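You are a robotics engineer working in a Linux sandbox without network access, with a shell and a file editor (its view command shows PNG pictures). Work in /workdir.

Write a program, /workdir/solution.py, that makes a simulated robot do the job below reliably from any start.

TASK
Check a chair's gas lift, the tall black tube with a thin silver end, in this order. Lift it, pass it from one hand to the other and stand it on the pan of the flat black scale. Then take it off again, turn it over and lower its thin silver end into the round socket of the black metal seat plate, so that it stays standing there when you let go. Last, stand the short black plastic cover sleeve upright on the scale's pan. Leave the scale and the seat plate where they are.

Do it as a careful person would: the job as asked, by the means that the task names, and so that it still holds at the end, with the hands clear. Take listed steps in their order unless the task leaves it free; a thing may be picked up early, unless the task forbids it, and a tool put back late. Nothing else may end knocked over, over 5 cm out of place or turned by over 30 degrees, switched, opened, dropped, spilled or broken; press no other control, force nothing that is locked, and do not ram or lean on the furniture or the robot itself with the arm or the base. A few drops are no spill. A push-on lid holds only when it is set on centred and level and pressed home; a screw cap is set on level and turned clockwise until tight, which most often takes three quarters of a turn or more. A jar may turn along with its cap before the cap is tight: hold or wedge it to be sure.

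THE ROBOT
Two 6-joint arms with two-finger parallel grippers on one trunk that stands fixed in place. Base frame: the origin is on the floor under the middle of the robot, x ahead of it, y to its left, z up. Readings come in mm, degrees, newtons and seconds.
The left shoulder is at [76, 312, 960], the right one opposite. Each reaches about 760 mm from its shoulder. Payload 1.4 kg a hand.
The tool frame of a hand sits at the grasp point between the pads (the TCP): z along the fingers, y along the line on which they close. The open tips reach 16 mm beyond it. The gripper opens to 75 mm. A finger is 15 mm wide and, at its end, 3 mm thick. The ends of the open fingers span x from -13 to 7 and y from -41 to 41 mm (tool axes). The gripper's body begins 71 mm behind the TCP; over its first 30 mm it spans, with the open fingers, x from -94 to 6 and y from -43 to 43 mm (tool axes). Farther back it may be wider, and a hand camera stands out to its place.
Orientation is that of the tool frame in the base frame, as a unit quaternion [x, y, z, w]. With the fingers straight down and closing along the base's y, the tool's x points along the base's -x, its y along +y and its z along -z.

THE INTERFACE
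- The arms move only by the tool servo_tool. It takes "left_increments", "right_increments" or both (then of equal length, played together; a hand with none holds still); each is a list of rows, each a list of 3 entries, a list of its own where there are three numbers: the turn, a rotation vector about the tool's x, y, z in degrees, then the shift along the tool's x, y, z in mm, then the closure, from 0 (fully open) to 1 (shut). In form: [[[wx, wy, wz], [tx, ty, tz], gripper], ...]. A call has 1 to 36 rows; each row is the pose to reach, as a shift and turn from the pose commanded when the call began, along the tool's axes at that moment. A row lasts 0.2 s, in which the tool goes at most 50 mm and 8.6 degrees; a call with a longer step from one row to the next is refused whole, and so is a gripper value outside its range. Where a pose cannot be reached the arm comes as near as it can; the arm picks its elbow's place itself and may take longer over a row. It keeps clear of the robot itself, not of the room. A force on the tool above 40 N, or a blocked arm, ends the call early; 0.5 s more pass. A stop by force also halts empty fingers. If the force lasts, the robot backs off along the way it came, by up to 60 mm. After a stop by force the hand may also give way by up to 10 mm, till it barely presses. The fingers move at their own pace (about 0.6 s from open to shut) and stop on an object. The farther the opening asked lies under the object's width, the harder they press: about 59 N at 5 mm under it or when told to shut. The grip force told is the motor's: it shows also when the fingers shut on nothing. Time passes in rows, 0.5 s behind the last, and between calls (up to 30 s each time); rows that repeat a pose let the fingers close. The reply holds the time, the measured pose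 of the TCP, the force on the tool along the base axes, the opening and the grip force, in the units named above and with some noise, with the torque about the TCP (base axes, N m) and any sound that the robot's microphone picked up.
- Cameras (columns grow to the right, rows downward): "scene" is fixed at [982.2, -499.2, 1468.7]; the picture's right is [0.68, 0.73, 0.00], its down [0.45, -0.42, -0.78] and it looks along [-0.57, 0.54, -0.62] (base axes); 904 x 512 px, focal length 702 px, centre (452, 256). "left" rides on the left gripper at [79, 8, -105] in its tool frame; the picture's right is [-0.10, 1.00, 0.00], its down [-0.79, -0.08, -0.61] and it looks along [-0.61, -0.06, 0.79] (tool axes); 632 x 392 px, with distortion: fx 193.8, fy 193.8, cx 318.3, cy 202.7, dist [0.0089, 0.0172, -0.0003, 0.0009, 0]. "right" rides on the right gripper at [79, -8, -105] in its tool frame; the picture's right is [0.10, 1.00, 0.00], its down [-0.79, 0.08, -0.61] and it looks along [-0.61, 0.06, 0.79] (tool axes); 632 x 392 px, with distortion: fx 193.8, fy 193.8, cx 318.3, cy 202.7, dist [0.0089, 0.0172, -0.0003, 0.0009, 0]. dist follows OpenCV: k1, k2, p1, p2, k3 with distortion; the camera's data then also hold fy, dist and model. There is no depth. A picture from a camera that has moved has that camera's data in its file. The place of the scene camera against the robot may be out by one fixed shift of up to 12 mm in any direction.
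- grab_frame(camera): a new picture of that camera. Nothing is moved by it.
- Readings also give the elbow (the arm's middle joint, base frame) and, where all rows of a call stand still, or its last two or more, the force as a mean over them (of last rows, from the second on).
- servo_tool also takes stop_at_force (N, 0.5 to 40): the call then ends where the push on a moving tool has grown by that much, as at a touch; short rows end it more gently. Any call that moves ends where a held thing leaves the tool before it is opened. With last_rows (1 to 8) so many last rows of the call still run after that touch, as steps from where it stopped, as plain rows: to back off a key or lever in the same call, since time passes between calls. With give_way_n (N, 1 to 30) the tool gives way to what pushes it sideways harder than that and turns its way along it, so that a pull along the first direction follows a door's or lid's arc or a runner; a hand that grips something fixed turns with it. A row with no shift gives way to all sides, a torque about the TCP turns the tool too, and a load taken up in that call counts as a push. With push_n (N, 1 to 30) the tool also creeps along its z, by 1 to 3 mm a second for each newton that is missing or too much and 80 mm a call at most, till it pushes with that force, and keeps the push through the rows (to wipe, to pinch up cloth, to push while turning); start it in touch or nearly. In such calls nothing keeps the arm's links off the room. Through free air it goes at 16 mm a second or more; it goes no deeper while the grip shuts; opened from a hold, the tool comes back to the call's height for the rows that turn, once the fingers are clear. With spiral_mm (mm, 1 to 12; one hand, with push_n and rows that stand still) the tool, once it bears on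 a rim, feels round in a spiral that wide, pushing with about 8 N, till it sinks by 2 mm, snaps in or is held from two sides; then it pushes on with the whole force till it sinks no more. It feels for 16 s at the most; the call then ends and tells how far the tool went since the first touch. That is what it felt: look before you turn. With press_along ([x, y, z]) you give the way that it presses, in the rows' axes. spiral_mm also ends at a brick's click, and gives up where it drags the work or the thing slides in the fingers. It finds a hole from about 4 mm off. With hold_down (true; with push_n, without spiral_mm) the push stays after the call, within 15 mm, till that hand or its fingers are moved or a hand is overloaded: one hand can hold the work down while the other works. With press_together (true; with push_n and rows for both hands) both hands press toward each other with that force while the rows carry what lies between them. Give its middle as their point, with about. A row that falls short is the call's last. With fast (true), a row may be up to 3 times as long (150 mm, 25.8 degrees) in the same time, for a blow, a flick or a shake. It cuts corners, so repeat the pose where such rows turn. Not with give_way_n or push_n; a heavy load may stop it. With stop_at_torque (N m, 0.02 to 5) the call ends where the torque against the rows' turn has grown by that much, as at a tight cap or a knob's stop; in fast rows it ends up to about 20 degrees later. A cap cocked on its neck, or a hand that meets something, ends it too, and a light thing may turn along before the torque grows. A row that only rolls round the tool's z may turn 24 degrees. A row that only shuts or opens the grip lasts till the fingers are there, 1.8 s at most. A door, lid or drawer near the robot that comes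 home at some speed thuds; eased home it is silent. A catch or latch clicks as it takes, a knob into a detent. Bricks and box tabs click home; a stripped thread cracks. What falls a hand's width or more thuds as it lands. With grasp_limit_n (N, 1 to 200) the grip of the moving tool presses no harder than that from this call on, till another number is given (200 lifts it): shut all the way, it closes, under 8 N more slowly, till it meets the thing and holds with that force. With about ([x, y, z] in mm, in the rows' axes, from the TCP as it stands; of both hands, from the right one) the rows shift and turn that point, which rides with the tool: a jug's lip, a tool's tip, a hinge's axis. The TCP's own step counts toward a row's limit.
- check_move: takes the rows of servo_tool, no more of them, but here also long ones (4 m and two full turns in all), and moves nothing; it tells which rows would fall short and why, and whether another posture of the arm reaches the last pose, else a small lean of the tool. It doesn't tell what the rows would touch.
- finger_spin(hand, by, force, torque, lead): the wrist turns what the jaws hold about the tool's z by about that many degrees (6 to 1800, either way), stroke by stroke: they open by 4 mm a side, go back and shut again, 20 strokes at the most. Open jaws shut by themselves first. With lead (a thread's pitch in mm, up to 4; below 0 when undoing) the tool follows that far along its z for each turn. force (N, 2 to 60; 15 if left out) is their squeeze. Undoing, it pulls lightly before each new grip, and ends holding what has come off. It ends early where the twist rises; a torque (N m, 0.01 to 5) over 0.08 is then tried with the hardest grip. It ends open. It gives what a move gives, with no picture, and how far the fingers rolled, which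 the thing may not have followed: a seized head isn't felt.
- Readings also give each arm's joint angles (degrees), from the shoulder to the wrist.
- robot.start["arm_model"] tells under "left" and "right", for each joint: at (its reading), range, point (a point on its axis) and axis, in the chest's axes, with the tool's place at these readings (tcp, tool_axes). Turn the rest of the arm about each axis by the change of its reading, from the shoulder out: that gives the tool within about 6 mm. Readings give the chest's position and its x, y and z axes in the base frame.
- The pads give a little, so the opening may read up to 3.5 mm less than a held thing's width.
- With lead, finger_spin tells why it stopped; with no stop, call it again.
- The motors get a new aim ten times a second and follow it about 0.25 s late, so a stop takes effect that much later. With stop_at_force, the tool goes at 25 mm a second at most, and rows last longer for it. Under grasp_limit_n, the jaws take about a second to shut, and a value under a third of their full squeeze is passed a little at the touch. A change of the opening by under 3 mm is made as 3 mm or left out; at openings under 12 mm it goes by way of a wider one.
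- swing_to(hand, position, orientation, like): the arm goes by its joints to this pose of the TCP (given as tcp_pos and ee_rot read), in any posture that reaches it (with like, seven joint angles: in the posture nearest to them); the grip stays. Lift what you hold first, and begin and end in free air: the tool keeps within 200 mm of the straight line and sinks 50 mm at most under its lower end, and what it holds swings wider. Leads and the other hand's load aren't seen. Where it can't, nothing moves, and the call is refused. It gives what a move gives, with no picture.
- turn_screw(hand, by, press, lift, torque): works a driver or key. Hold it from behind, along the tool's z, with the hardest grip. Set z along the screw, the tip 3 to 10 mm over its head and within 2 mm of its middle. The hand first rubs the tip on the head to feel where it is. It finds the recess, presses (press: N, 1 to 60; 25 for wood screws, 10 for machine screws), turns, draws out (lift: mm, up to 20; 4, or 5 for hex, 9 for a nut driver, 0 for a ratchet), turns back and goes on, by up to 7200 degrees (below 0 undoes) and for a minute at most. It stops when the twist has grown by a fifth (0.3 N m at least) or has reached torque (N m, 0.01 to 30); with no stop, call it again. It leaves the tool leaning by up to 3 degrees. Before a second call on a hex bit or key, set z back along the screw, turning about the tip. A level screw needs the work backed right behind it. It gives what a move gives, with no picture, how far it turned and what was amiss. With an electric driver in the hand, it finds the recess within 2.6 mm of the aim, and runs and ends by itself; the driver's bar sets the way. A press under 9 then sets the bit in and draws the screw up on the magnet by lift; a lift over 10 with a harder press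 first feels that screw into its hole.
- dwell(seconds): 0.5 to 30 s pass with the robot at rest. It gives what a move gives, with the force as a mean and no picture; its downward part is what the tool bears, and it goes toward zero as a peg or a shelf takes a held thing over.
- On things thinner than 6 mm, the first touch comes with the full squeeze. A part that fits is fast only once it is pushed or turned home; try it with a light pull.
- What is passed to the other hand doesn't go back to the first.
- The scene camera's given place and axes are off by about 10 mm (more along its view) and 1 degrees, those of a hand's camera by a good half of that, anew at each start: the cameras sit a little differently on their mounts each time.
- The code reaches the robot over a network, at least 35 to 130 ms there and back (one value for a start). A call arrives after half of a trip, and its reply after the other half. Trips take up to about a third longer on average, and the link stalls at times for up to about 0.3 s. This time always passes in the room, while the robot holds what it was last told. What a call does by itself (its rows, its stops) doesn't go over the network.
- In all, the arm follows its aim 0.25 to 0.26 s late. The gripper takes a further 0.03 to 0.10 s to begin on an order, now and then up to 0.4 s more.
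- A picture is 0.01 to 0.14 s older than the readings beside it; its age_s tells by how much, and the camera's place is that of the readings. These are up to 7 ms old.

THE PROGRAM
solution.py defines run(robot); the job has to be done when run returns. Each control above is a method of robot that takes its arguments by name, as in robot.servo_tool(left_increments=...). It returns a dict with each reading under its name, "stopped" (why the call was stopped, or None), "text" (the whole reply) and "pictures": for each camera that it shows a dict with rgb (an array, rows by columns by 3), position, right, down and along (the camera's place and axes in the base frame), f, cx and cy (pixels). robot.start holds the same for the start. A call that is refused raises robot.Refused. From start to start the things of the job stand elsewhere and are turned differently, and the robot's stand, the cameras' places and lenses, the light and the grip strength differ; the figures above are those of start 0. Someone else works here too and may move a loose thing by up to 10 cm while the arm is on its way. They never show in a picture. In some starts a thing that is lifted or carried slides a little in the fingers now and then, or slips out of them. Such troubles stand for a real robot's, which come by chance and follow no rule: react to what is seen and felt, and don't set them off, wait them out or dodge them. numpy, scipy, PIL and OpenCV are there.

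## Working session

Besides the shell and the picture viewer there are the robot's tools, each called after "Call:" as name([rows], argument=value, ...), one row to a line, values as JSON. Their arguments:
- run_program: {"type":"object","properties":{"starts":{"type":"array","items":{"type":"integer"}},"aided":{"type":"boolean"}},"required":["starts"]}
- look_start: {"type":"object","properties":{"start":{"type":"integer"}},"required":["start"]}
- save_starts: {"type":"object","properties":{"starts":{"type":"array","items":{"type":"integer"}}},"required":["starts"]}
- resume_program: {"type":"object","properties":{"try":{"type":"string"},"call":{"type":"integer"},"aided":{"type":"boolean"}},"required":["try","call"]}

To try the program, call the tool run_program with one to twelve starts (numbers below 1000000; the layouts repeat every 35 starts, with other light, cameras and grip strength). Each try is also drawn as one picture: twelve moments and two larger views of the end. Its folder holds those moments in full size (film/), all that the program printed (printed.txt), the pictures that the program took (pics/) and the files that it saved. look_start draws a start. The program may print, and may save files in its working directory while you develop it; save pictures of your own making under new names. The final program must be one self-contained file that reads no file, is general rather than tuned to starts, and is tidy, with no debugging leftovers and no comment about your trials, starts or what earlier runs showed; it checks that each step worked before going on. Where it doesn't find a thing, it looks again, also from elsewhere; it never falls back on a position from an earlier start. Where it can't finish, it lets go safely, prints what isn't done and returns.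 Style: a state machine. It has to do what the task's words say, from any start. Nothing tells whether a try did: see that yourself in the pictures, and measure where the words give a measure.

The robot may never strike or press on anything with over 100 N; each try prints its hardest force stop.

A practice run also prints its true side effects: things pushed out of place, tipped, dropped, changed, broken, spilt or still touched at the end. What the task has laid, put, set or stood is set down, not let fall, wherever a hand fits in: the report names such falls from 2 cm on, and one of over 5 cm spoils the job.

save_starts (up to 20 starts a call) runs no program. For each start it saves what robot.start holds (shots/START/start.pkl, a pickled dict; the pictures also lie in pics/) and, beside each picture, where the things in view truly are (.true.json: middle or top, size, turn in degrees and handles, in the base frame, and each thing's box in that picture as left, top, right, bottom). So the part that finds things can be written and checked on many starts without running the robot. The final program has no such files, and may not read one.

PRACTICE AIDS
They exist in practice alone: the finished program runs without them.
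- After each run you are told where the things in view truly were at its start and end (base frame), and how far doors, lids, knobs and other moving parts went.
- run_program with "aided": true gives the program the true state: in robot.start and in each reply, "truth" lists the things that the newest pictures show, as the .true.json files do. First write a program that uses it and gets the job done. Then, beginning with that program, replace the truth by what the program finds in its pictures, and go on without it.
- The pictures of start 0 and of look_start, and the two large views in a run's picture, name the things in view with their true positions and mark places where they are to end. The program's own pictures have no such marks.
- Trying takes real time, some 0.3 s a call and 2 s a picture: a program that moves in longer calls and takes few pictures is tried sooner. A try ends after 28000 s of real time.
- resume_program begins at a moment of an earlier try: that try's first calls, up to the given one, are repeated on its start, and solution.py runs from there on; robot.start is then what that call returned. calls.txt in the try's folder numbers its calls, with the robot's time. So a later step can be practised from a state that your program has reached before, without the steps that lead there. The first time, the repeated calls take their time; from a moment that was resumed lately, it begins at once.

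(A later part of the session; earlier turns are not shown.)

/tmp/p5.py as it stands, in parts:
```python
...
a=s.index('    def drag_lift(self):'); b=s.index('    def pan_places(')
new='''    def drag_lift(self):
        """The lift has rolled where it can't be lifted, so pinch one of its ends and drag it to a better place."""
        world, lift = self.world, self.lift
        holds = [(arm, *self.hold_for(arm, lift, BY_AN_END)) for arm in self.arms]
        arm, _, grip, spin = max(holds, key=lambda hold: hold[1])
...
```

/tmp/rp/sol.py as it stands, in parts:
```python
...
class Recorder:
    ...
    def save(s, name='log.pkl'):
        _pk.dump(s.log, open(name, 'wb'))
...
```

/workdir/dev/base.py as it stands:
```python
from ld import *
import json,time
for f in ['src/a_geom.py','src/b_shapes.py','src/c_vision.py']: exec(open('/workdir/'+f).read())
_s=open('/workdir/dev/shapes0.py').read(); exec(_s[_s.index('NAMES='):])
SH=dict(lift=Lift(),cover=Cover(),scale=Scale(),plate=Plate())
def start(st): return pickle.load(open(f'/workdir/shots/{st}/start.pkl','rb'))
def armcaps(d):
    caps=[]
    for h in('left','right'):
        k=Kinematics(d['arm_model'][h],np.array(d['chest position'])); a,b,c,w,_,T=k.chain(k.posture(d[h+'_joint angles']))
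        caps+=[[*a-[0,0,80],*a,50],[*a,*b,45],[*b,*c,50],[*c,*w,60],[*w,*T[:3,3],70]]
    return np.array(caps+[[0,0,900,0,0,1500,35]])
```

```bash
cd /workdir && cat src/f_plan.py; cat dev/replay.py; cat dev/fake.py; cat dev/mk.sh
```

```text
# ---------------------------------------------------------------- choosing postures and ways

CLUTTER_HEIGHT, ENOUGH = 110.0, 15.0


def box_distance(capsules, T, low, high):
    """Distances from capsules to a box given in the frame T."""
    a, b = apply(inverse(T), capsules[..., :3]), apply(inverse(T), capsules[..., 3:6])
    points = a[..., None, :] + np.linspace(0, 1, 6)[:, None] * (b - a)[..., None, :]
    outside = np.maximum(low - points, points - high)
    distance = np.linalg.norm(np.maximum(outside, 0), axis=-1) + np.minimum(outside.max(-1), 0)
    return distance.min(-1) - capsules[..., 6]


def rooms(world, arm, q, load=None, gap=None, skip=None, other_q=None):
    """For each capsule of an arm at postures: the room to what is flat, and to everything else."""
    moving = arm.capsules(q, gap, load)
    fixed = [POLE, arm.other.capsules(arm.other.q if other_q is None else other_q) + [0, 0, 0, 0, 0, 0, 6]]
    below = np.minimum(moving[..., 2], moving[..., 5]) - moving[..., 6] - TABLE
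    for body in world.things.values():
        if body not in (arm.load, skip) and (load is None or body.shape is not load[0]):
            fixed.append(moved_capsules(body.world(), body.shape.capsules))
            if body.shape.slab is not None:
                below = np.minimum(below, box_distance(moving, body.world(), -body.shape.slab, body.shape.slab))
    room = capsule_distance(moving, np.concatenate(fixed))
    room[..., 2:] = np.minimum(room[..., 2:], box_distance(moving[..., 2:, :], np.eye(4), Chest.LOW, Chest.HIGH))
    ahead, behind = moving[..., arm.CAMERA:, None, :], moving[..., None, arm.LINKS, :]
    fold = segment_distance(ahead[..., :3], ahead[..., 3:6], behind[..., :3], behind[..., 3:6]) - ahead[..., 6] - behind[..., 6]
    room[..., arm.CAMERA:] = np.minimum(room[..., arm.CAMERA:], fold.min(-1))
    return below, room


def clearance(world, arm, q):
    """The least room round an arm and its load at postures."""
    return np.minimum(*rooms(world, arm, q, arm.carried())).min(-1)


def headroom(world, arm, q):
    """How far an arm and its load stay from what may stand on the parts of the table that aren't known."""
    capsules = arm.capsules(q, load=arm.carried())[..., arm.LINKS.stop:, :]
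    ends = capsules[..., :6].reshape(capsules.shape[:-1] + (2, 3))
    if Lift in world.things:
        room = np.maximum(ends[..., 2] - TABLE - CLUTTER_HEIGHT, world.elbow_room(ends, clutter_only=True))
    else:
        room = ends[..., 2] - TABLE - Lift.LENGTH
    return (room.min(-1) - capsules[..., 6]).min(-1)


def find_way(world, arm, goal):
    """Postures that lead to the goal with room to spare, or None; less room is asked near both ends."""
    def room_at(q):
        return np.stack([clearance(world, arm, q), headroom(world, arm, q)], -1)

    def clear(a, b):
        q = between(a, b)
        away = np.abs(q[:, None] - ends).max(-1)
        need = (end_room - 3 + away[..., None] * [0.8, 1.5]).min(1)
        return (room_at(q) >= np.minimum(need, margins)).all()

    ends = np.array([arm.q, goal])
    end_room = room_at(ends)
    for margins in ((28, 10), (22, -np.inf), (12, -np.inf)):
        way = [goal] if clear(arm.q, goal) else detour(arm, goal, clear)
        if way:
            better = smoothed(world, arm, way) if len(way) > 1 or arm.load is not None else way
            return better if all(map(clear, [arm.q] + better, better)) else way
    return None


def smoothed(world, arm, way, sweeps=20):
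    """Bend a way so that it is short, keeps well clear of things and carries a load low."""
    def toll(a, b):
        q = np.linspace(a, b, 7)[1::2]
        rates = 200 + 8 * np.maximum(60 - clearance(world, arm, q), 0) + 5 * np.maximum(30 - headroom(world, arm, q), 0)
        rates += 60 * np.maximum(8 - ease_of(arm, q, arm.carried()), 0)
        if arm.load is not None:
            rates += along(arm.pose_at(q) @ arm.load.local(), [arm.load.shape.BALANCE])[..., 0, 2] - TABLE
        length = np.linalg.norm(b - a, axis=-1)
        return rates.mean(0) * length * (1 + length / 250)

    random = np.random.default_rng(1)
    knots = np.concatenate([[arm.q]] + [between(a, b, 22.0)[1:] for a, b in zip([arm.q] + way, way)])
    for width in np.linspace(7, 1.5, sweeps):
        for k in range(1, len(knots) - 1):
            pull = (knots[k - 1] + knots[k + 1]) / 2 - knots[k]
            tries = knots[k] + random.uniform(0, 1, (14, 1)) * pull + random.normal(size=(14, 6)) * width
            tries[0] = knots[k]
            knots[k] = tries[(toll(knots[k - 1] + 0 * tries, tries) + toll(tries, knots[k + 1])).argmin()]
    return list(knots[1:])


def detour(arm, goal, clear, turns=700):
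    """Grow trees of postures from both ends until they meet, and cut the way's corners."""
    random, start = np.random.default_rng(1), arm.q
    trees = [[[start]], [[goal]]]
    for turn in range(turns):
        grown, facing = trees[turn % 2], trees[1 - turn % 2]
        aim = start + random.uniform() * (goal - start) + random.normal(size=6) * min(8 + turn / 10, 50)
        aim = np.clip(aim, arm.kin.low + 8, arm.kin.high - 8)
        branch = min(grown, key=lambda b: np.abs(b[-1] - aim).sum())
        aim = branch[-1] + (aim - branch[-1]) * min(1, random.uniform(8, 30) / np.abs(aim - branch[-1]).max())
        if ease_of(arm, aim, arm.carried()) < 4 or not clear(branch[-1], aim):
            continue
        grown.append(branch + [aim])
        other = min(facing, key=lambda b: np.abs(b[-1] - aim).sum())
        if clear(aim, other[-1]):
            way = grown[-1] + other[::-1] if turn % 2 == 0 else other + grown[-1][::-1]
            kept = [0]
            while kept[-1] < len(way) - 1:
                last = kept[-1]
                kept.append(next(k for k in range(len(way) - 1, last, -1) if k == last + 1 or clear(way[last], way[k])))
            return [way[k] for k in kept[1:]]
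    return None


def grip_of(height, dip, depth=0.0, flipped=False):
    """The pose in the tool frame of an upright round thing, taken with dipped fingers.

    The grasp point is at a height and a depth beyond the thing's axis; flipped gives the grip
    that has dipped fingers when the thing is upside down."""
    R = (HEAD_DOWN[:3, :3] if flipped else np.eye(3)) @ tool_axes(0.0, dip)
    return inverse(pose(R, [depth, 0, height]))


def raised(T, mm):
    T = np.array(T)
    T[..., 2, 3] += mm
    return T


def backed(T, mm):
    return T @ pose(None, [0, 0, -mm])


def ease_of(arm, q, load=None):
    """The degrees left to a joint limit, a straight elbow or a wrist that lines up two joints."""
    slack = np.minimum(arm.kin.slack(q), arm.kin.slack(q + arm.sag(q, load)))
    return np.min([slack, 78 - np.abs(q[..., 4]), (arm.kin.bend(q + arm.error[:6]) - 9.5) / 2.5], axis=0)


def ease(arm, T, load=None):
    """How easy tool poses are; below zero they are out of reach."""
    q, short = arm.posture_for(T)
    return np.minimum(ease_of(arm, q, load) - short / 2, ENOUGH)


def rate(world, arm, stages, cost=0.0, most=1200, **situation):
    """Score ways of doing something; each stage is (tool poses, load), with one pose for each way.

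    A way gets marks up to ENOUGH for its ease, its room over what is flat and its room elsewhere,
    and each has to be above zero. Its score is what the marks lack, plus its cost, below zero.
    The fingers, the camera and the load need less room, and the load may rest on what is flat."""
    marks = np.zeros((3, len(stages[0][0])))
    marks[0] = np.min([ease(arm, T, load) for T, load in stages], axis=0)
    order = np.argsort(np.where(marks[0] > 0, cost - marks[0], np.inf))[:most]
    marks[1:, order] = ENOUGH
    for T, load in stages:
        below, room = rooms(world, arm, arm.posture_for(T[order])[0], load, **situation)
        below[:, np.r_[arm.FINGERS, arm.CAMERA - 1, arm.CAMERA]] *= 4
        below[:, arm.LOAD] += 100
        room[:, arm.FINGERS] *= 1.5
        room[:, arm.LOAD] *= 2
        marks[1:, order] = np.minimum(marks[1:, order], np.min([below, room], axis=-1) / 2)
    return np.where((marks > 0).all(0), (marks - ENOUGH).sum(0) - cost, -np.inf)


def strain(arm, T):
    """A cost that favours straight wrists and short moves, and shuns postures in which the arm was held up."""
    q = arm.posture_for(T)[0]
    sore = sum(np.exp(-(np.abs(q - spot).max(-1) / 15) ** 2) for spot in arm.sore_spots)
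    return 0.03 * np.abs(q[..., 4]) + 0.01 * np.abs(q - arm.q).max(-1) + 6 * sore


def in_sight(eyes, points, blockers):
    """Which points are seen from each eye with a margin past capsules, which may differ from eye to eye."""
    blockers = blockers[..., None, :, :]
    gaps = segment_distance(eyes[..., None, None, :], points[:, None], blockers[..., :3], blockers[..., 3:6])
    return (gaps > blockers[..., 6] + 8).all(-1)


def lookout(world, arm, points, other_q):
    """A posture from which an arm's camera sees points well, across the scene camera's line of sight and clear of it."""
    random, count, middle, scene = np.random.default_rng(1), 8000, points.mean(0), world.scene.world()[:3, 3]
    heading, dip = random.uniform(-180, 180, count), random.uniform(12, 70, count)
    sight, distance = tool_axes(heading, dip)[..., 2], random.uniform(200, 600, count)
    T = np.tile(np.eye(4), (count, 1, 1))
    T[:, :3, :3] = tool_axes(heading + random.uniform(-40, 40, count), dip + random.uniform(5, 40, count))
    eyes = middle - distance[:, None] * sight
    T[:, :3, 3] = eyes - T[:, :3, :3] @ arm.mount.local()[:3, 3]
    easy = ease(arm, T) > 8
    T, eyes, heading, distance = T[easy], eyes[easy], heading[easy], distance[easy]
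    q = arm.posture_for(T)[0]
    own, other = arm.capsules(q), arm.other.capsules(other_q, load=arm.other.carried())
    below, room = rooms(world, arm, q, other_q=other_q)
    room = np.min([below - 20, room, capsule_distance(own, other) - 25], axis=(0, 2))
    local = np.einsum("nji,nkj->nki", (T @ arm.mount.local())[:, :3, :3], points - eyes[:, None])
    framed = arm.sample_view.clear[arm.sample_view.index(arm.sample_view.pixels(local))] > 0
    blockers = np.r_[other[:arm.CAMERA], world.bulk(arm.other.load)]
    blockers = blockers[capsule_distance(blockers, np.c_[points, points, 0 * points[:, 0]]) > 0]
    score = (framed & in_sight(eyes, points, blockers)).mean(1) ** 2 / (distance + 150)
    score *= (room > 32) * (headroom(world, arm, q) > 12) * (0.1 + in_sight(scene, points, own).mean(1) ** 2)
    score *= 0.25 + np.abs(np.sin(np.radians(heading) - np.arctan2(*(middle - scene)[1::-1])))
    return q[(score * (1 - np.abs(q - arm.q).max(-1) / 900)).argmax()] if score.any() else None
"""replay(run): runs the current sources against the logged replies; returns the job at the point of divergence/end"""
from base import *
import sys,os,traceback
class End(Exception): pass
class Replay:
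    class Refused(Exception): pass
    def __init__(s,log,stop=None): s.all=log; s.start=log[0][2]; s.log=[log[0]]; s.stop=stop or len(log)
    def __getattr__(s,name):
        def g(**k):
            while name!='grab_frame' and len(s.log)<len(s.all) and s.all[len(s.log)][0]=='grab_frame': s.log.append(s.all[len(s.log)])
            i=len(s.log)
            if i>=min(len(s.all),s.stop): raise End(f'end at {i}')
            if s.all[i][0]!=name or (name=='grab_frame' and s.all[i][1]!=k): raise End(f'diverged at {i}: {name} vs {s.all[i][0]}')
            s.log.append(s.all[i]); return s.all[i][2]
        return g
def replay(run,stop=None,own=True,hooks=False):
    d=glob.glob(f'/workdir/runs/{run}*')[0]
    src=open(d+'/solution.py').read() if own else open('/workdir/solution.py').read()
    if not hooks: src=src[:src.index('# ---- development hooks')]
    G={}; os.makedirs('/tmp/rp',exist_ok=True); os.chdir('/tmp/rp'); open('/tmp/rp/sol.py','w').write(src); exec(compile(src,'/tmp/rp/sol.py','exec'),G)
    r=Replay(load(run),stop); J=G['Job'](r); loc=[]
    try: J.run()
    except Exception as e:
        print('replay:',repr(e)); loc=[f.f_locals for f,_ in traceback.walk_tb(e.__traceback__)]
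    return J,G,loc
"""A kinematic stand-in for the robot, to exercise planning and the state machine without pictures."""
from base import *
import sys,io
for f in sorted(glob.glob('/workdir/src/[d-h]_*.py')): exec(open(f).read())
def play(commands,**o):
    for a,c in commands.items():
        a.aim=c[-1]; q=a.aim.copy()
        for _ in range(3): q=a.aim-(a.command(q)-q)
        a.q=q; a.place_hand()
        if a.load is not None:
            W=a.W; T=a.load.world(); sh=a.load.shape
            if T[2,2]<-.7: low=W.tip()[2]-31
            else: P,pt=levelled(sh,T); low=pt[2]-(0 if upright(T) else sh.RADIUS)-TABLE-18*(W.beside(Scale,pt[None])[0]<0)
            if low<0: a.q=a.posture_for(raised(a.hand.world(),-low))[0]; a.place_hand()
        a.gap=75 if not a.closure else a.want; a.squeeze=30
class FakeRobot:
    class Refused(Exception): pass
    def __init__(s,st): s.start=start(st)
def fake(st,edit=None,verbose=False):
    J=Job(FakeRobot(st)); W=J.world; T=truth(st)
    if edit: edit(T)
    for k in T: W.rest(SH[k],T[k],.5)
    log=[]
    for a in J.arms: a.W=W; a.learn=lambda *x:None; a.law[:,1:3]=1e-3; a.sample_view=W.view(a.name,J.robot.start['pictures'][a.name])
    W.views={c:W.view(c,J.robot.start['pictures'][c]) for c in ('scene','right','left')}
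    W.look=lambda *c:[]; W.swap_ends=lambda:False; W.confirms=lambda *a:True; W.shown=lambda *a:1
    def chart():
        c=W.cells; ok=(c[:,0]>270)&(c[:,0]<900)&(c[:,1]>-750)&(c[:,1]<350)&(W.beside(Scale,c)>10)&(W.beside(Plate,c)>15)&~((c[:,0]>720)&(c[:,1]<-550))
        W.bare=ok.reshape(W.bare.shape); W.bare_room=room_in(W.bare); W.known_room=room_in(W.bare|((W.off_flats(c)<30)|(capsule_distance(np.c_[c,c,0*c[:,0]],W.bulk())<35)).reshape(W.bare.shape)); return J.decide
    J.chart=chart; W.map_table=lambda v:None; J.survey=J.decide
    co=J.close_on
    def close_on(arm,body,grip,spin):
        arm.want=2*(14 if inverse(grip)[2,3]>191 else body.shape.RADIUS); co(arm,body,grip,spin)
        G=inverse(grip); log.append(f'{arm.name[0]}:{G[2,3]:.0f}/{-np.degrees(np.arcsin(G[2,2])):.0f}/{G[0,3]:.0f} e{ease_of(arm,arm.q):.0f}')
    J.close_on=close_on
    fc=J.fetch_cover
    def fetch_cover():
        p=J.cover.world()[:2,3].copy(); a=J.holder; o=fc(); d=J.cover.world()[:2,3]-p
        if d.any(): log.append(f"FETCH {d.round()} lean {angle_between(J.lift.world()[:3,2],UP):.0f}")
        return o
    J.fetch_cover=fetch_cover
    lg=J.let_go
    def let_go(arm,T,mm): log.append(f'@{T[0,3]:.0f},{T[1,3]:.0f} e{ease_of(arm,arm.q):.0f}'+(f' c{np.linalg.norm(apply(inverse(W.things[Scale].world()),T[:3,3])[:2]-[0,18]):.0f}' if abs(T[2,3]-733)<1 else '')); return lg(arm,T,mm)
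    J.let_go=let_go
    state=J.decide; t0=time.time(); n=0
    while state is not None and n<40:
        n+=1
        if verbose and state.__name__!='decide': log.append(state.__name__)
        try: state=state()
        except Trouble as e: log.append(f'TROUBLE {state.__name__} {e}'); break
    return J,' | '.join(log)+f' {time.time()-t0:.0f}s'
if __name__=='__main__':
    for st in map(int,sys.argv[1:]): print(st,fake(st)[1],flush=True)
cd /workdir; (cat src/[a-h]_*.py dev/rec.py; sed -n '/^def draw/,$p' dev/shapes0.py; cat dev/hooks.py "$@") > solution.py; python3 -m py_compile solution.py
```

```bash
cd /workdir && ls runs/043_start250/pics/*.png | tail -24 | xargs -n1 basename | tr '\n' ' '; python3 - <<'E'
from PIL import Image, ImageDraw
import glob,os
fs=sorted(glob.glob('runs/043_start250/pics/*.png'))
sc=[f for f in fs if 'scene' in f][-8:]
lf=[f for f in fs if 'left' in f][-8:]
out=Image.new('RGB',(1600,1200))
for i,f in enumerate(sc):
    im=Image.open(f).convert('RGB').crop((400,180,680,400)).resize((400,314),Image.LANCZOS).point(lambda v:int(255*(v/255)**0.6))
    ImageDraw.Draw(im).text((4,4),os.path.basename(f),fill=(255,0,0)); out.paste(im,((i%4)*400,(i//4)*600))
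for i,f in enumerate(lf):
    im=Image.open(f).convert('RGB').crop((150,70,486,310)).resize((400,286),Image.LANCZOS).point(lambda v:int(255*(v/255)**0.6))
    ImageDraw.Draw(im).text((4,4),os.path.basename(f),fill=(255,0,0)); out.paste(im,((i%4)*400,(i//4)*600+314))
out.save('/tmp/a.png')
E
timeout 500 python3 dev/fake.py 5 8 14 2>&1 | tail -8
```

```text
173_left.png 175_scene.png 176_left.png 182_scene.png 183_left.png 184_right.png 185_scene.png 186_left.png 187_right.png 190_scene.png 191_left.png 193_scene.png 194_left.png 198_scene.png 199_left.png 203_scene.png 204_left.png 205_scene.png 206_left.png 207_scene.png 208_left.png 211_scene.png 212_left.png 213_right.png 5 l:235/40/6 e37 | r:128/18/-2 e43 | @458,-10 e33 c0 | r:128/18/-2 e33 | @410,-424 e21 | r:112/-18/-2 e20 | @468,-242 e25 | l:34/45/3 e17 | @444,-10 e36 c14 15s
8 l:235/40/6 e26 | r:128/18/-2 e35 | @489,-102 e31 c21 | r:128/18/-2 e31 | @338,-691 e20 | r:112/-18/-2 e18 | @575,-341 e41 | l:51/26/-10 e13 | @486,-96 e33 c27 15s
14 l:235/40/6 e40 | r:128/18/-2 e37 | @467,-92 e29 c9 | r:128/18/-2 e29 | @358,-671 e18 | r:112/-18/-2 e18 | @476,-309 e26 | r:60/21/3 e14 | @480,-92 e25 c22 17s
```

View /tmp/a.png

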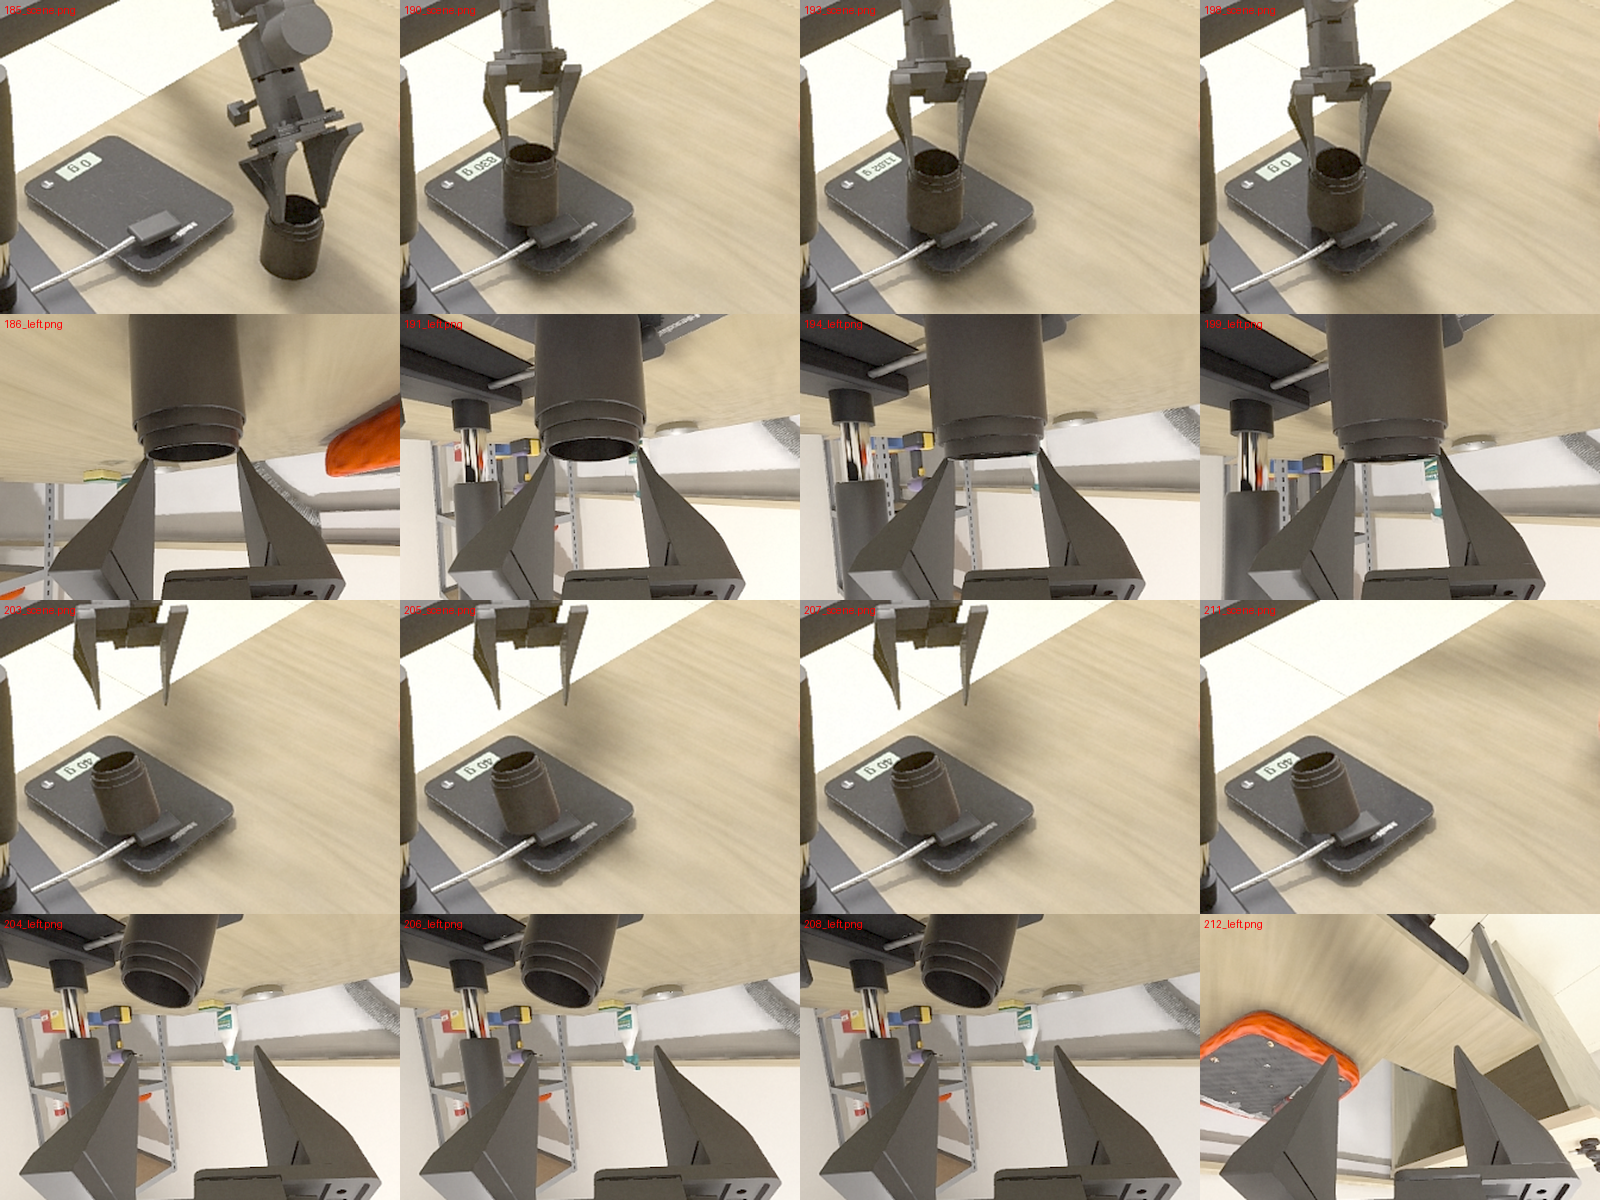

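```bash
cd /workdir && cat runs/043_start250/pics/186_left.json; echo; sed -n 150,173p runs/043_start250/calls.txt | tr '\n' ';'; echo; cat dev/base.py; cat src/d_arm.py
```

```text
{"position": [516.6, 108.8, 824.0], "right": [0.419, 0.9054, 0.0682], "down": [0.0361, -0.0917, 0.9952], "along": [0.9072, -0.4145, -0.0712], "f": 193.8, "cx": 318.3, "cy": 202.7, "fy": 193.8, "dist": [0.0089, 0.0172, -0.0003, 0.0009, 0], "model": "radial", "age_s": 0.013}
150 307.1 s servo_tool;151 307.2 s grab_frame;152 307.2 s grab_frame;153 311.2 s servo_tool;154 311.2 s grab_frame;155 311.2 s grab_frame;156 315.1 s servo_tool;157 315.1 s grab_frame;158 315.2 s grab_frame;159 318.1 s servo_tool;160 320.5 s servo_tool;161 323.3 s servo_tool;162 325.2 s servo_tool;163 326.0 s swing_to;164 326.1 s grab_frame;165 326.1 s grab_frame;166 326.2 s grab_frame;167 328.6 s grab_frame;168 328.6 s grab_frame;169 328.7 s grab_frame;170 337.4 s servo_tool;171 338.1 s swing_to;172 338.2 s grab_frame;173 338.2 s grab_frame;
from ld import *
import json,time
for f in ['src/a_geom.py','src/b_shapes.py','src/c_vision.py']: exec(open('/workdir/'+f).read())
_s=open('/workdir/dev/shapes0.py').read(); exec(_s[_s.index('NAMES='):])
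SH=dict(lift=Lift(),cover=Cover(),scale=Scale(),plate=Plate())
def start(st): return pickle.load(open(f'/workdir/shots/{st}/start.pkl','rb'))
def armcaps(d):
    caps=[]
    for h in('left','right'):
        k=Kinematics(d['arm_model'][h],np.array(d['chest position'])); a,b,c,w,_,T=k.chain(k.posture(d[h+'_joint angles']))
        caps+=[[*a-[0,0,80],*a,50],[*a,*b,45],[*b,*c,50],[*c,*w,60],[*w,*T[:3,3],70]]
    return np.array(caps+[[0,0,900,0,0,1500,35]])


# ---------------------------------------------------------------- the arms

class Trouble(Exception):
    """A step did not go as it should."""


class NoPlace(Trouble):
    """A load can't be put where it should go with the grip that it has."""


def camera_pose(picture):
    axes = np.column_stack([picture["right"], picture["down"], picture["along"]])
    return pose(Rotation.from_matrix(axes).as_matrix(), picture["position"])


def between(a, b, step=2.5):
    return np.linspace(a, b, int(np.abs(b - a).max() / step) + 2)


def eased(poses, mm, degrees):
    """Indices into a dense list of poses that make rows with a gentle start and a creeping stop."""
    steps = np.array([gap_between(a, b) for a, b in zip(poses, poses[1:])]) / [mm, degrees]
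    way, marks = np.r_[0, np.cumsum(np.linalg.norm(steps, axis=1) + 1e-6)], [0.0]
    while marks[-1] < way[-1]:
        marks.append(marks[-1] + np.clip(min(len(marks) / 3, 0.3 * (way[-1] - marks[-1])), 0.07, 1))
    return np.interp(marks[1:], way, np.arange(len(way)))


def play(commands, **options):
    """Send equally long lists of commanded postures, one for each arm that is to move, and come to rest."""
    arms = list(commands)
    commands = {arm: arm.kin.within_limits(np.r_[c, [c[-1]] * 2]) for arm, c in commands.items()}
    while len(commands[arms[0]]):
        reply = arms[0].robot.servo_tool(**{arm.name + "_increments": arm.rows(commands[arm][:36]) for arm in arms}, **options)
        short = re.search(r"out of reach.*?row (\d+).*", reply["text"])
        done = int(short[1]) if short else 36
        for arm in arms:
            arm.aim, commands[arm] = commands[arm][:done][-1], commands[arm][done:]
        for arm in (arms[0], arms[0].other):
            arm.read(reply)
        if reply["stopped"] or short:
            for arm in arms:
                arm.aim = arm.q if reply["stopped"] else arm.aim
                arm.sore_spots.append(arm.q)
            raise Trouble(reply["stopped"] or short[0])


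class Arm:
    """One arm: what it reads, what it was told, and where its hand truly is.

    The true hand is the read posture plus an error in each joint, a shift of the whole and a
    small turn of the tool; these twelve errors are learnt from the pictures. They tend to cancel
    where the hand points down in front of the shoulder. The joints are springs with friction, so
    a command has to lead its posture; each joint's law for that is learnt from the moves."""

    HAND_DOWN = np.array([0, 10, -5, 85, 0, 0.0])
    FIRST_DOUBT = np.array([0.7, 0.7, 0.9, 3.0, 1.8, 2.0, 3.0, 3.0, 3.0, 0.4, 0.4, 0.4])
    PLAY = np.array([0.2, 0.25, 0.25, 0.6, 0.6, 0.6, 0.9, 0.9, 0.9, 0.15, 0.15, 0.15])
    STIFFNESS = np.array([80.0, 80, 80, 10, 10, 10])
    FRICTION = np.array([[0.17, 0.02, 0.18, 0.2, 0.17, 0.2], [0.06, 0.068, 0.065, 0.035, 0.035, 0.05]])
    OWN_WEIGHT, OWN_BALANCE = np.array([0, 33, 15, 8, 8, 0.0]), (-44, 0, -110)
    RUN_UP = np.array([0.35, 0.3, 0.5, 0.6, 0.6, 0.6])
    TREMOR = np.array([0.5, -1.2, 0.9, -1.0, 1.0, 1.0])

    def __init__(self, robot, name):
        self.robot, self.name, self.other = robot, name, None
        self.kin = Kinematics(robot.start["arm_model"][name], np.array(robot.start["chest position"]))
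        root = np.diag(self.FIRST_DOUBT)
        root[6:9, :6] = -self.twists(self.HAND_DOWN)[:3] * self.FIRST_DOUBT[:6]
        self.error, self.doubt = np.zeros(12), root @ root.T
        self.law = np.c_[np.ones(6), self.FRICTION.T, np.zeros(6)]
        self.law_doubt = np.tile(np.diag([0.05, 0.07, 0.012, 0.2]) ** 2, (6, 1, 1))
        self.closure, self.load, self.bearing, self.sample_view = 0.0, None, 0.0, None
        self.hand, self.sore_spots = Node(np.eye(4)), []
        self.read(robot.start)
        self.aim, self.seen_at = self.q, self.q
        self.nominal_mount = inverse(self.hand.world()) @ camera_pose(robot.start["pictures"][name])
        self.mount = Node(self.nominal_mount, spread(4.5, 4.5, 5.5, 0.35, 0.35, 0.35), self.hand)

    def read(self, reply):
        self.gap, self.squeeze = reply[self.name + "_finger_gap"], reply[self.name + "_gripper_force"]
        q = self.kin.posture(reply[self.name + "_joint angles"])
        J = self.twists(q)[:3]
        self.q = q + J.T @ np.linalg.solve(J @ J.T + 4 * np.eye(3), reply[self.name + "_tcp_pos"] - self.kin.forward(q)[:3, 3])
        self.place_hand()

    # -- where the hand truly is

    def twists(self, q, point=(0, 0, 0)):
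        """The shift of a point of the tool, and the tool's turn, for one degree of each joint."""
        shoulder, elbow, pitch, centre, link, T = self.kin.chain(q)
        axes = np.stack([0 * elbow + UP] + [link[..., 1]] * 3 + [link[..., 2], T[..., :3, 2]], -2)
        pivots = np.stack([0 * elbow + self.kin.foot, shoulder, elbow, pitch, centre, centre], -2)
        at = T[..., :3, 3] + T[..., :3, :3] @ np.asarray(point, float)
        return np.swapaxes(np.concatenate([np.radians(np.cross(axes, at[..., None, :] - pivots)), axes], -1), -1, -2)

    def pose_at(self, q):
        """Where the hand truly is at read postures."""
        return pose(None, self.error[6:9]) @ self.kin.forward(q + self.error[:6]) @ pose(rot(self.error[9:]))

    def posture_for(self, T):
        """The read postures that truly put the hand at T, and by how much they are out of reach."""
        q, short = self.kin.solve(pose(None, -self.error[6:9]) @ T @ pose(rot(-self.error[9:])))
        return q - self.error[:6], short

    def place_hand(self):
        T = self.pose_at(self.q)
        self.doubt_root = np.linalg.cholesky(self.doubt)
        ways = np.c_[self.twists(self.q + self.error[:6]), np.eye(6, 3), np.r_[np.zeros((3, 3)), T[:3, :3]]]
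        self.hand.reset(T, ways @ self.doubt_root)

    def loosen(self, share):
        self.doubt = self.doubt + np.diag((share * self.PLAY) ** 2)
        self.place_hand()

    def before_looking(self):
        moved = np.abs(self.q - self.seen_at).max()
        self.loosen(min(0.05 + 0.25 * min(moved, 1) + moved / 40, 1.3))
        self.seen_at = self.q

    def after_looking(self):
        """Take over what was found out about the hand."""
        T = self.hand.world()
        self.error = self.error + self.doubt_root @ self.hand.z
        self.doubt = self.doubt_root @ self.hand.covariance @ self.doubt_root.T + 1e-6 * np.eye(12)
        bare = self.kin.forward(self.q + self.error[:6])
        self.error[6:] = np.r_[T[:3, 3] - bare[:3, 3], rotvec(bare[:3, :3].T @ T[:3, :3])]
        self.place_hand()

    # -- bulk

    LINKS, FINGERS, CAMERA, LOAD = slice(4), slice(6, 10), 15, slice(16, None)

    def hand_capsules(self, gap=None):
        """The fingers, the gripper's body, the camera's stalk and the camera, in the tool frame."""
        y = (self.gap if gap is None else gap) / 2
        eye = self.nominal_mount[:3, 3] + [5, 0, -7]
        fingers = [[1, s * (y + 2), 10, 3, s * (y + 14), -55, 6] for s in (-1, 1)]
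        fingers += [[-6, s * (y + 2), 9, -52, s * (y + 14), -60, 7] for s in (-1, 1)]
        wide = max(y + 8, 30)
        return np.array(fingers + [[x, -wide, -88, x, wide, -88, 18] for x in (-10, -44, -78)]
                        + [[-44, 0, -115, -44, 0, -160, 33], [-20, 0, -150, *eye, 7], [*eye, *eye, 15.5]])

    def capsules(self, q, gap=None, load=None):
        """Capsules round the arm at read postures: its links, the wrist, the hand, then a load (shape, grip)."""
        shoulder, elbow, pitch, centre, link, _ = self.kin.chain(q + self.error[:6])
        pitch, centre = pitch + self.error[6:9], centre + self.error[6:9]
        crank = elbow + 33 * unit(np.cross(pitch - elbow, link[..., 1])) + 0.16 * (pitch - elbow)
        links = [(shoulder - 70 * UP, shoulder, 45), (shoulder, elbow, 45),
                 (crank - 26 * link[..., 1], crank + 26 * link[..., 1], 50), (crank, pitch, 46),
                 (pitch, centre, 36), (centre, centre + 45 * link[..., 2], 33)]
        links = np.stack([np.concatenate([a, b, np.full(a.shape[:-1] + (1,), r)], -1) for a, b, r in links], -2)
        parts = self.hand_capsules(gap)
        if load is not None:
            parts = np.r_[parts, moved_capsules(load[1], load[0].capsules)]
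        T = self.pose_at(q)
        ends = [np.einsum("...ij,kj->...ki", T[..., :3, :3], parts[:, k:k + 3]) + T[..., None, :3, 3] for k in (0, 3)]
        return np.concatenate([links, np.concatenate(ends + [0 * ends[0][..., :1] + parts[:, 6:]], -1)], -2)

    def carried(self):
        return None if self.load is None else (self.load.shape, self.load.local())

    def holds(self):
        return self.closure > 0 and self.gap > 12 and self.squeeze > 2

    # -- moving

    def wind_up(self, q, point, weight):
        """The degrees by which each joint's spring is wound up to bear a weight at a point of the tool."""
        rise = self.twists(q + self.error[:6], point)[..., 2, :]
        return np.degrees(np.degrees(rise) / 1000 * weight / self.STIFFNESS)

    def sag(self, q, load):
        """The degrees by which each joint's command has to lead to bear a load (shape, grip)."""
        return 0 * q if load is None else self.wind_up(q, apply(load[1], load[0].BALANCE * UP), load[0].WEIGHT)

    def terms(self, q, way):
        """The terms of the joints' laws: sag, plain friction, friction that grows with torque, an offset."""
        sag = self.sag(q, self.carried()) * self.bearing
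        torque = np.abs(sag + self.wind_up(q, self.OWN_BALANCE, self.OWN_WEIGHT))
        return np.stack([sag, 0 * sag + way, torque * way, 0 * sag + 1], -1)

    def command(self, q, way=0.0):
        """The commands that hold postures, with the borne share of the load, when reached going one way."""
        return q + (self.terms(q, way) * self.law).sum(-1)

    def learn(self, way, noise, moved):
        """Bring the joints' laws into line with where a move through free air came to rest."""
        miss = self.aim - self.command(self.q, way)
        if np.abs(miss).max() < 2.0 and self.kin.bend(self.q) > 28:
            self.law_doubt = self.law_doubt + np.diag([0, 0.3, 0, 1]) ** 2 * (0.08 + min(moved / 80, 0.25)) ** 2
            h = self.terms(self.q, way)
            spread_h = np.einsum("jab,jb->ja", self.law_doubt, h)
            gain = spread_h / ((h * spread_h).sum(1) + noise ** 2)[:, None]
            self.law = self.law + gain * miss[:, None]
            self.law[:, 1:3] = np.maximum(self.law[:, 1:3], [0.02, 0.01])
            self.law_doubt = self.law_doubt - gain[:, :, None] * spread_h[:, None, :]

    def rows(self, commands):
        steps = inverse(self.kin.forward(self.aim)) @ self.kin.forward(commands)
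        return [[rotvec(step[:3, :3]).tolist(), step[:3, 3].tolist(), self.closure] for step in steps]

    def follow(self, path, mm=28.0, degrees=5.5, free=True):
        """Go through read postures; free says that nothing is touched on the way."""
        corners = np.r_[[self.q], path]
        dense = np.concatenate([[self.q]] + [between(a, b, 1.0)[1:] for a, b in zip(corners, corners[1:])])
        resting, anchor = self.command(self.q), self.q
        ways = [np.clip((self.aim - resting) / (self.command(self.q, 1.0) - resting), -1, 1)]
        for q in dense[1:]:
            moves = np.abs(q - anchor) > 0.04
            ways.append(np.where(moves, np.sign(q - anchor), ways[-1]))
            anchor = np.where(moves, q, anchor)
        commands = np.r_[[self.aim], self.command(dense[1:], np.array(ways[1:]))]
        at = eased(self.kin.forward(commands), mm, degrees)
        play({self: np.column_stack([np.interp(at, np.arange(len(dense)), column) for column in commands.T])})
        if free:
            moved = np.abs(self.q - dense[0])
            self.learn(ways[-1], np.where(moved > 0.1, 0.03 + mm / 250, 0.2), moved.max())

    def line(self, T, mm=16.0, free=True):
        """Bring the hand straight to a pose."""
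        here = self.hand.world()
        path = self.posture_for(np.array([blend(here, T, s) for s in np.linspace(0, 1, 13)[1:]]))[0]
        if np.abs(np.diff(np.r_[[self.q], path], axis=0)).max() > 28 or self.kin.slack(path).min() < -3:
            raise Trouble(f"the {self.name} arm can't go straight on")
        self.follow(path, mm, mm / 5, free)

    def run_up(self, start, end):
        """Come to a posture from beyond another, with every joint going one way: that repeats best."""
        self.follow([start - self.RUN_UP * np.where(end - start > -0.15, 1, -1), end], 7.0, 1.4)

    def go_on(self, start, end, count=20):
        """Carry the last move on, slowly, by the step between two postures."""
        play({self: np.linspace(self.aim, self.aim + self.command(end) - self.command(start), count + 1)[1:]})

    def tremble(self, count=10):
        """A dying tremor, which frees what sticks."""
        s = np.arange(count + 1)[:, None]
        play({self: self.aim + self.TREMOR * (-1) ** s * (1 - s / count)})

    def shift_load(self, bearing, T=None, count=7):
        """Commands that take up or give off the load's weight, with the hand where it is or at T."""
        self.bearing = bearing
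        self.loosen(1.0)
        return np.linspace(self.aim, self.command(self.q if T is None else self.posture_for(T)[0]), count + 1)[1:]

    def bear_again(self):
        """Bear the whole load where the hand is."""
        if self.bearing < 1:
            play({self: self.shift_load(1.0)})
        self.insist(self.kin.within_limits(self.command(self.q)))

    def insist(self, aim):
        """Give a command outright: rows only add to the last one, and a stop leaves that unknown."""
        T = self.kin.forward(aim)
        with suppress(self.robot.Refused):
            reply = self.robot.swing_to(hand=self.name, position=T[:3, 3].tolist(), like=self.kin.readings(aim).tolist(),
                                        orientation=Rotation.from_matrix(T[:3, :3]).as_quat().tolist())
            self.read(reply)
            self.aim = self.q if reply["stopped"] else aim

    def wait(self, rows, **options):
        play({self: np.array([self.aim] * rows)}, **options)

    def grip(self, closure, **options):
        self.closure = closure
        self.wait(4, **options)
```

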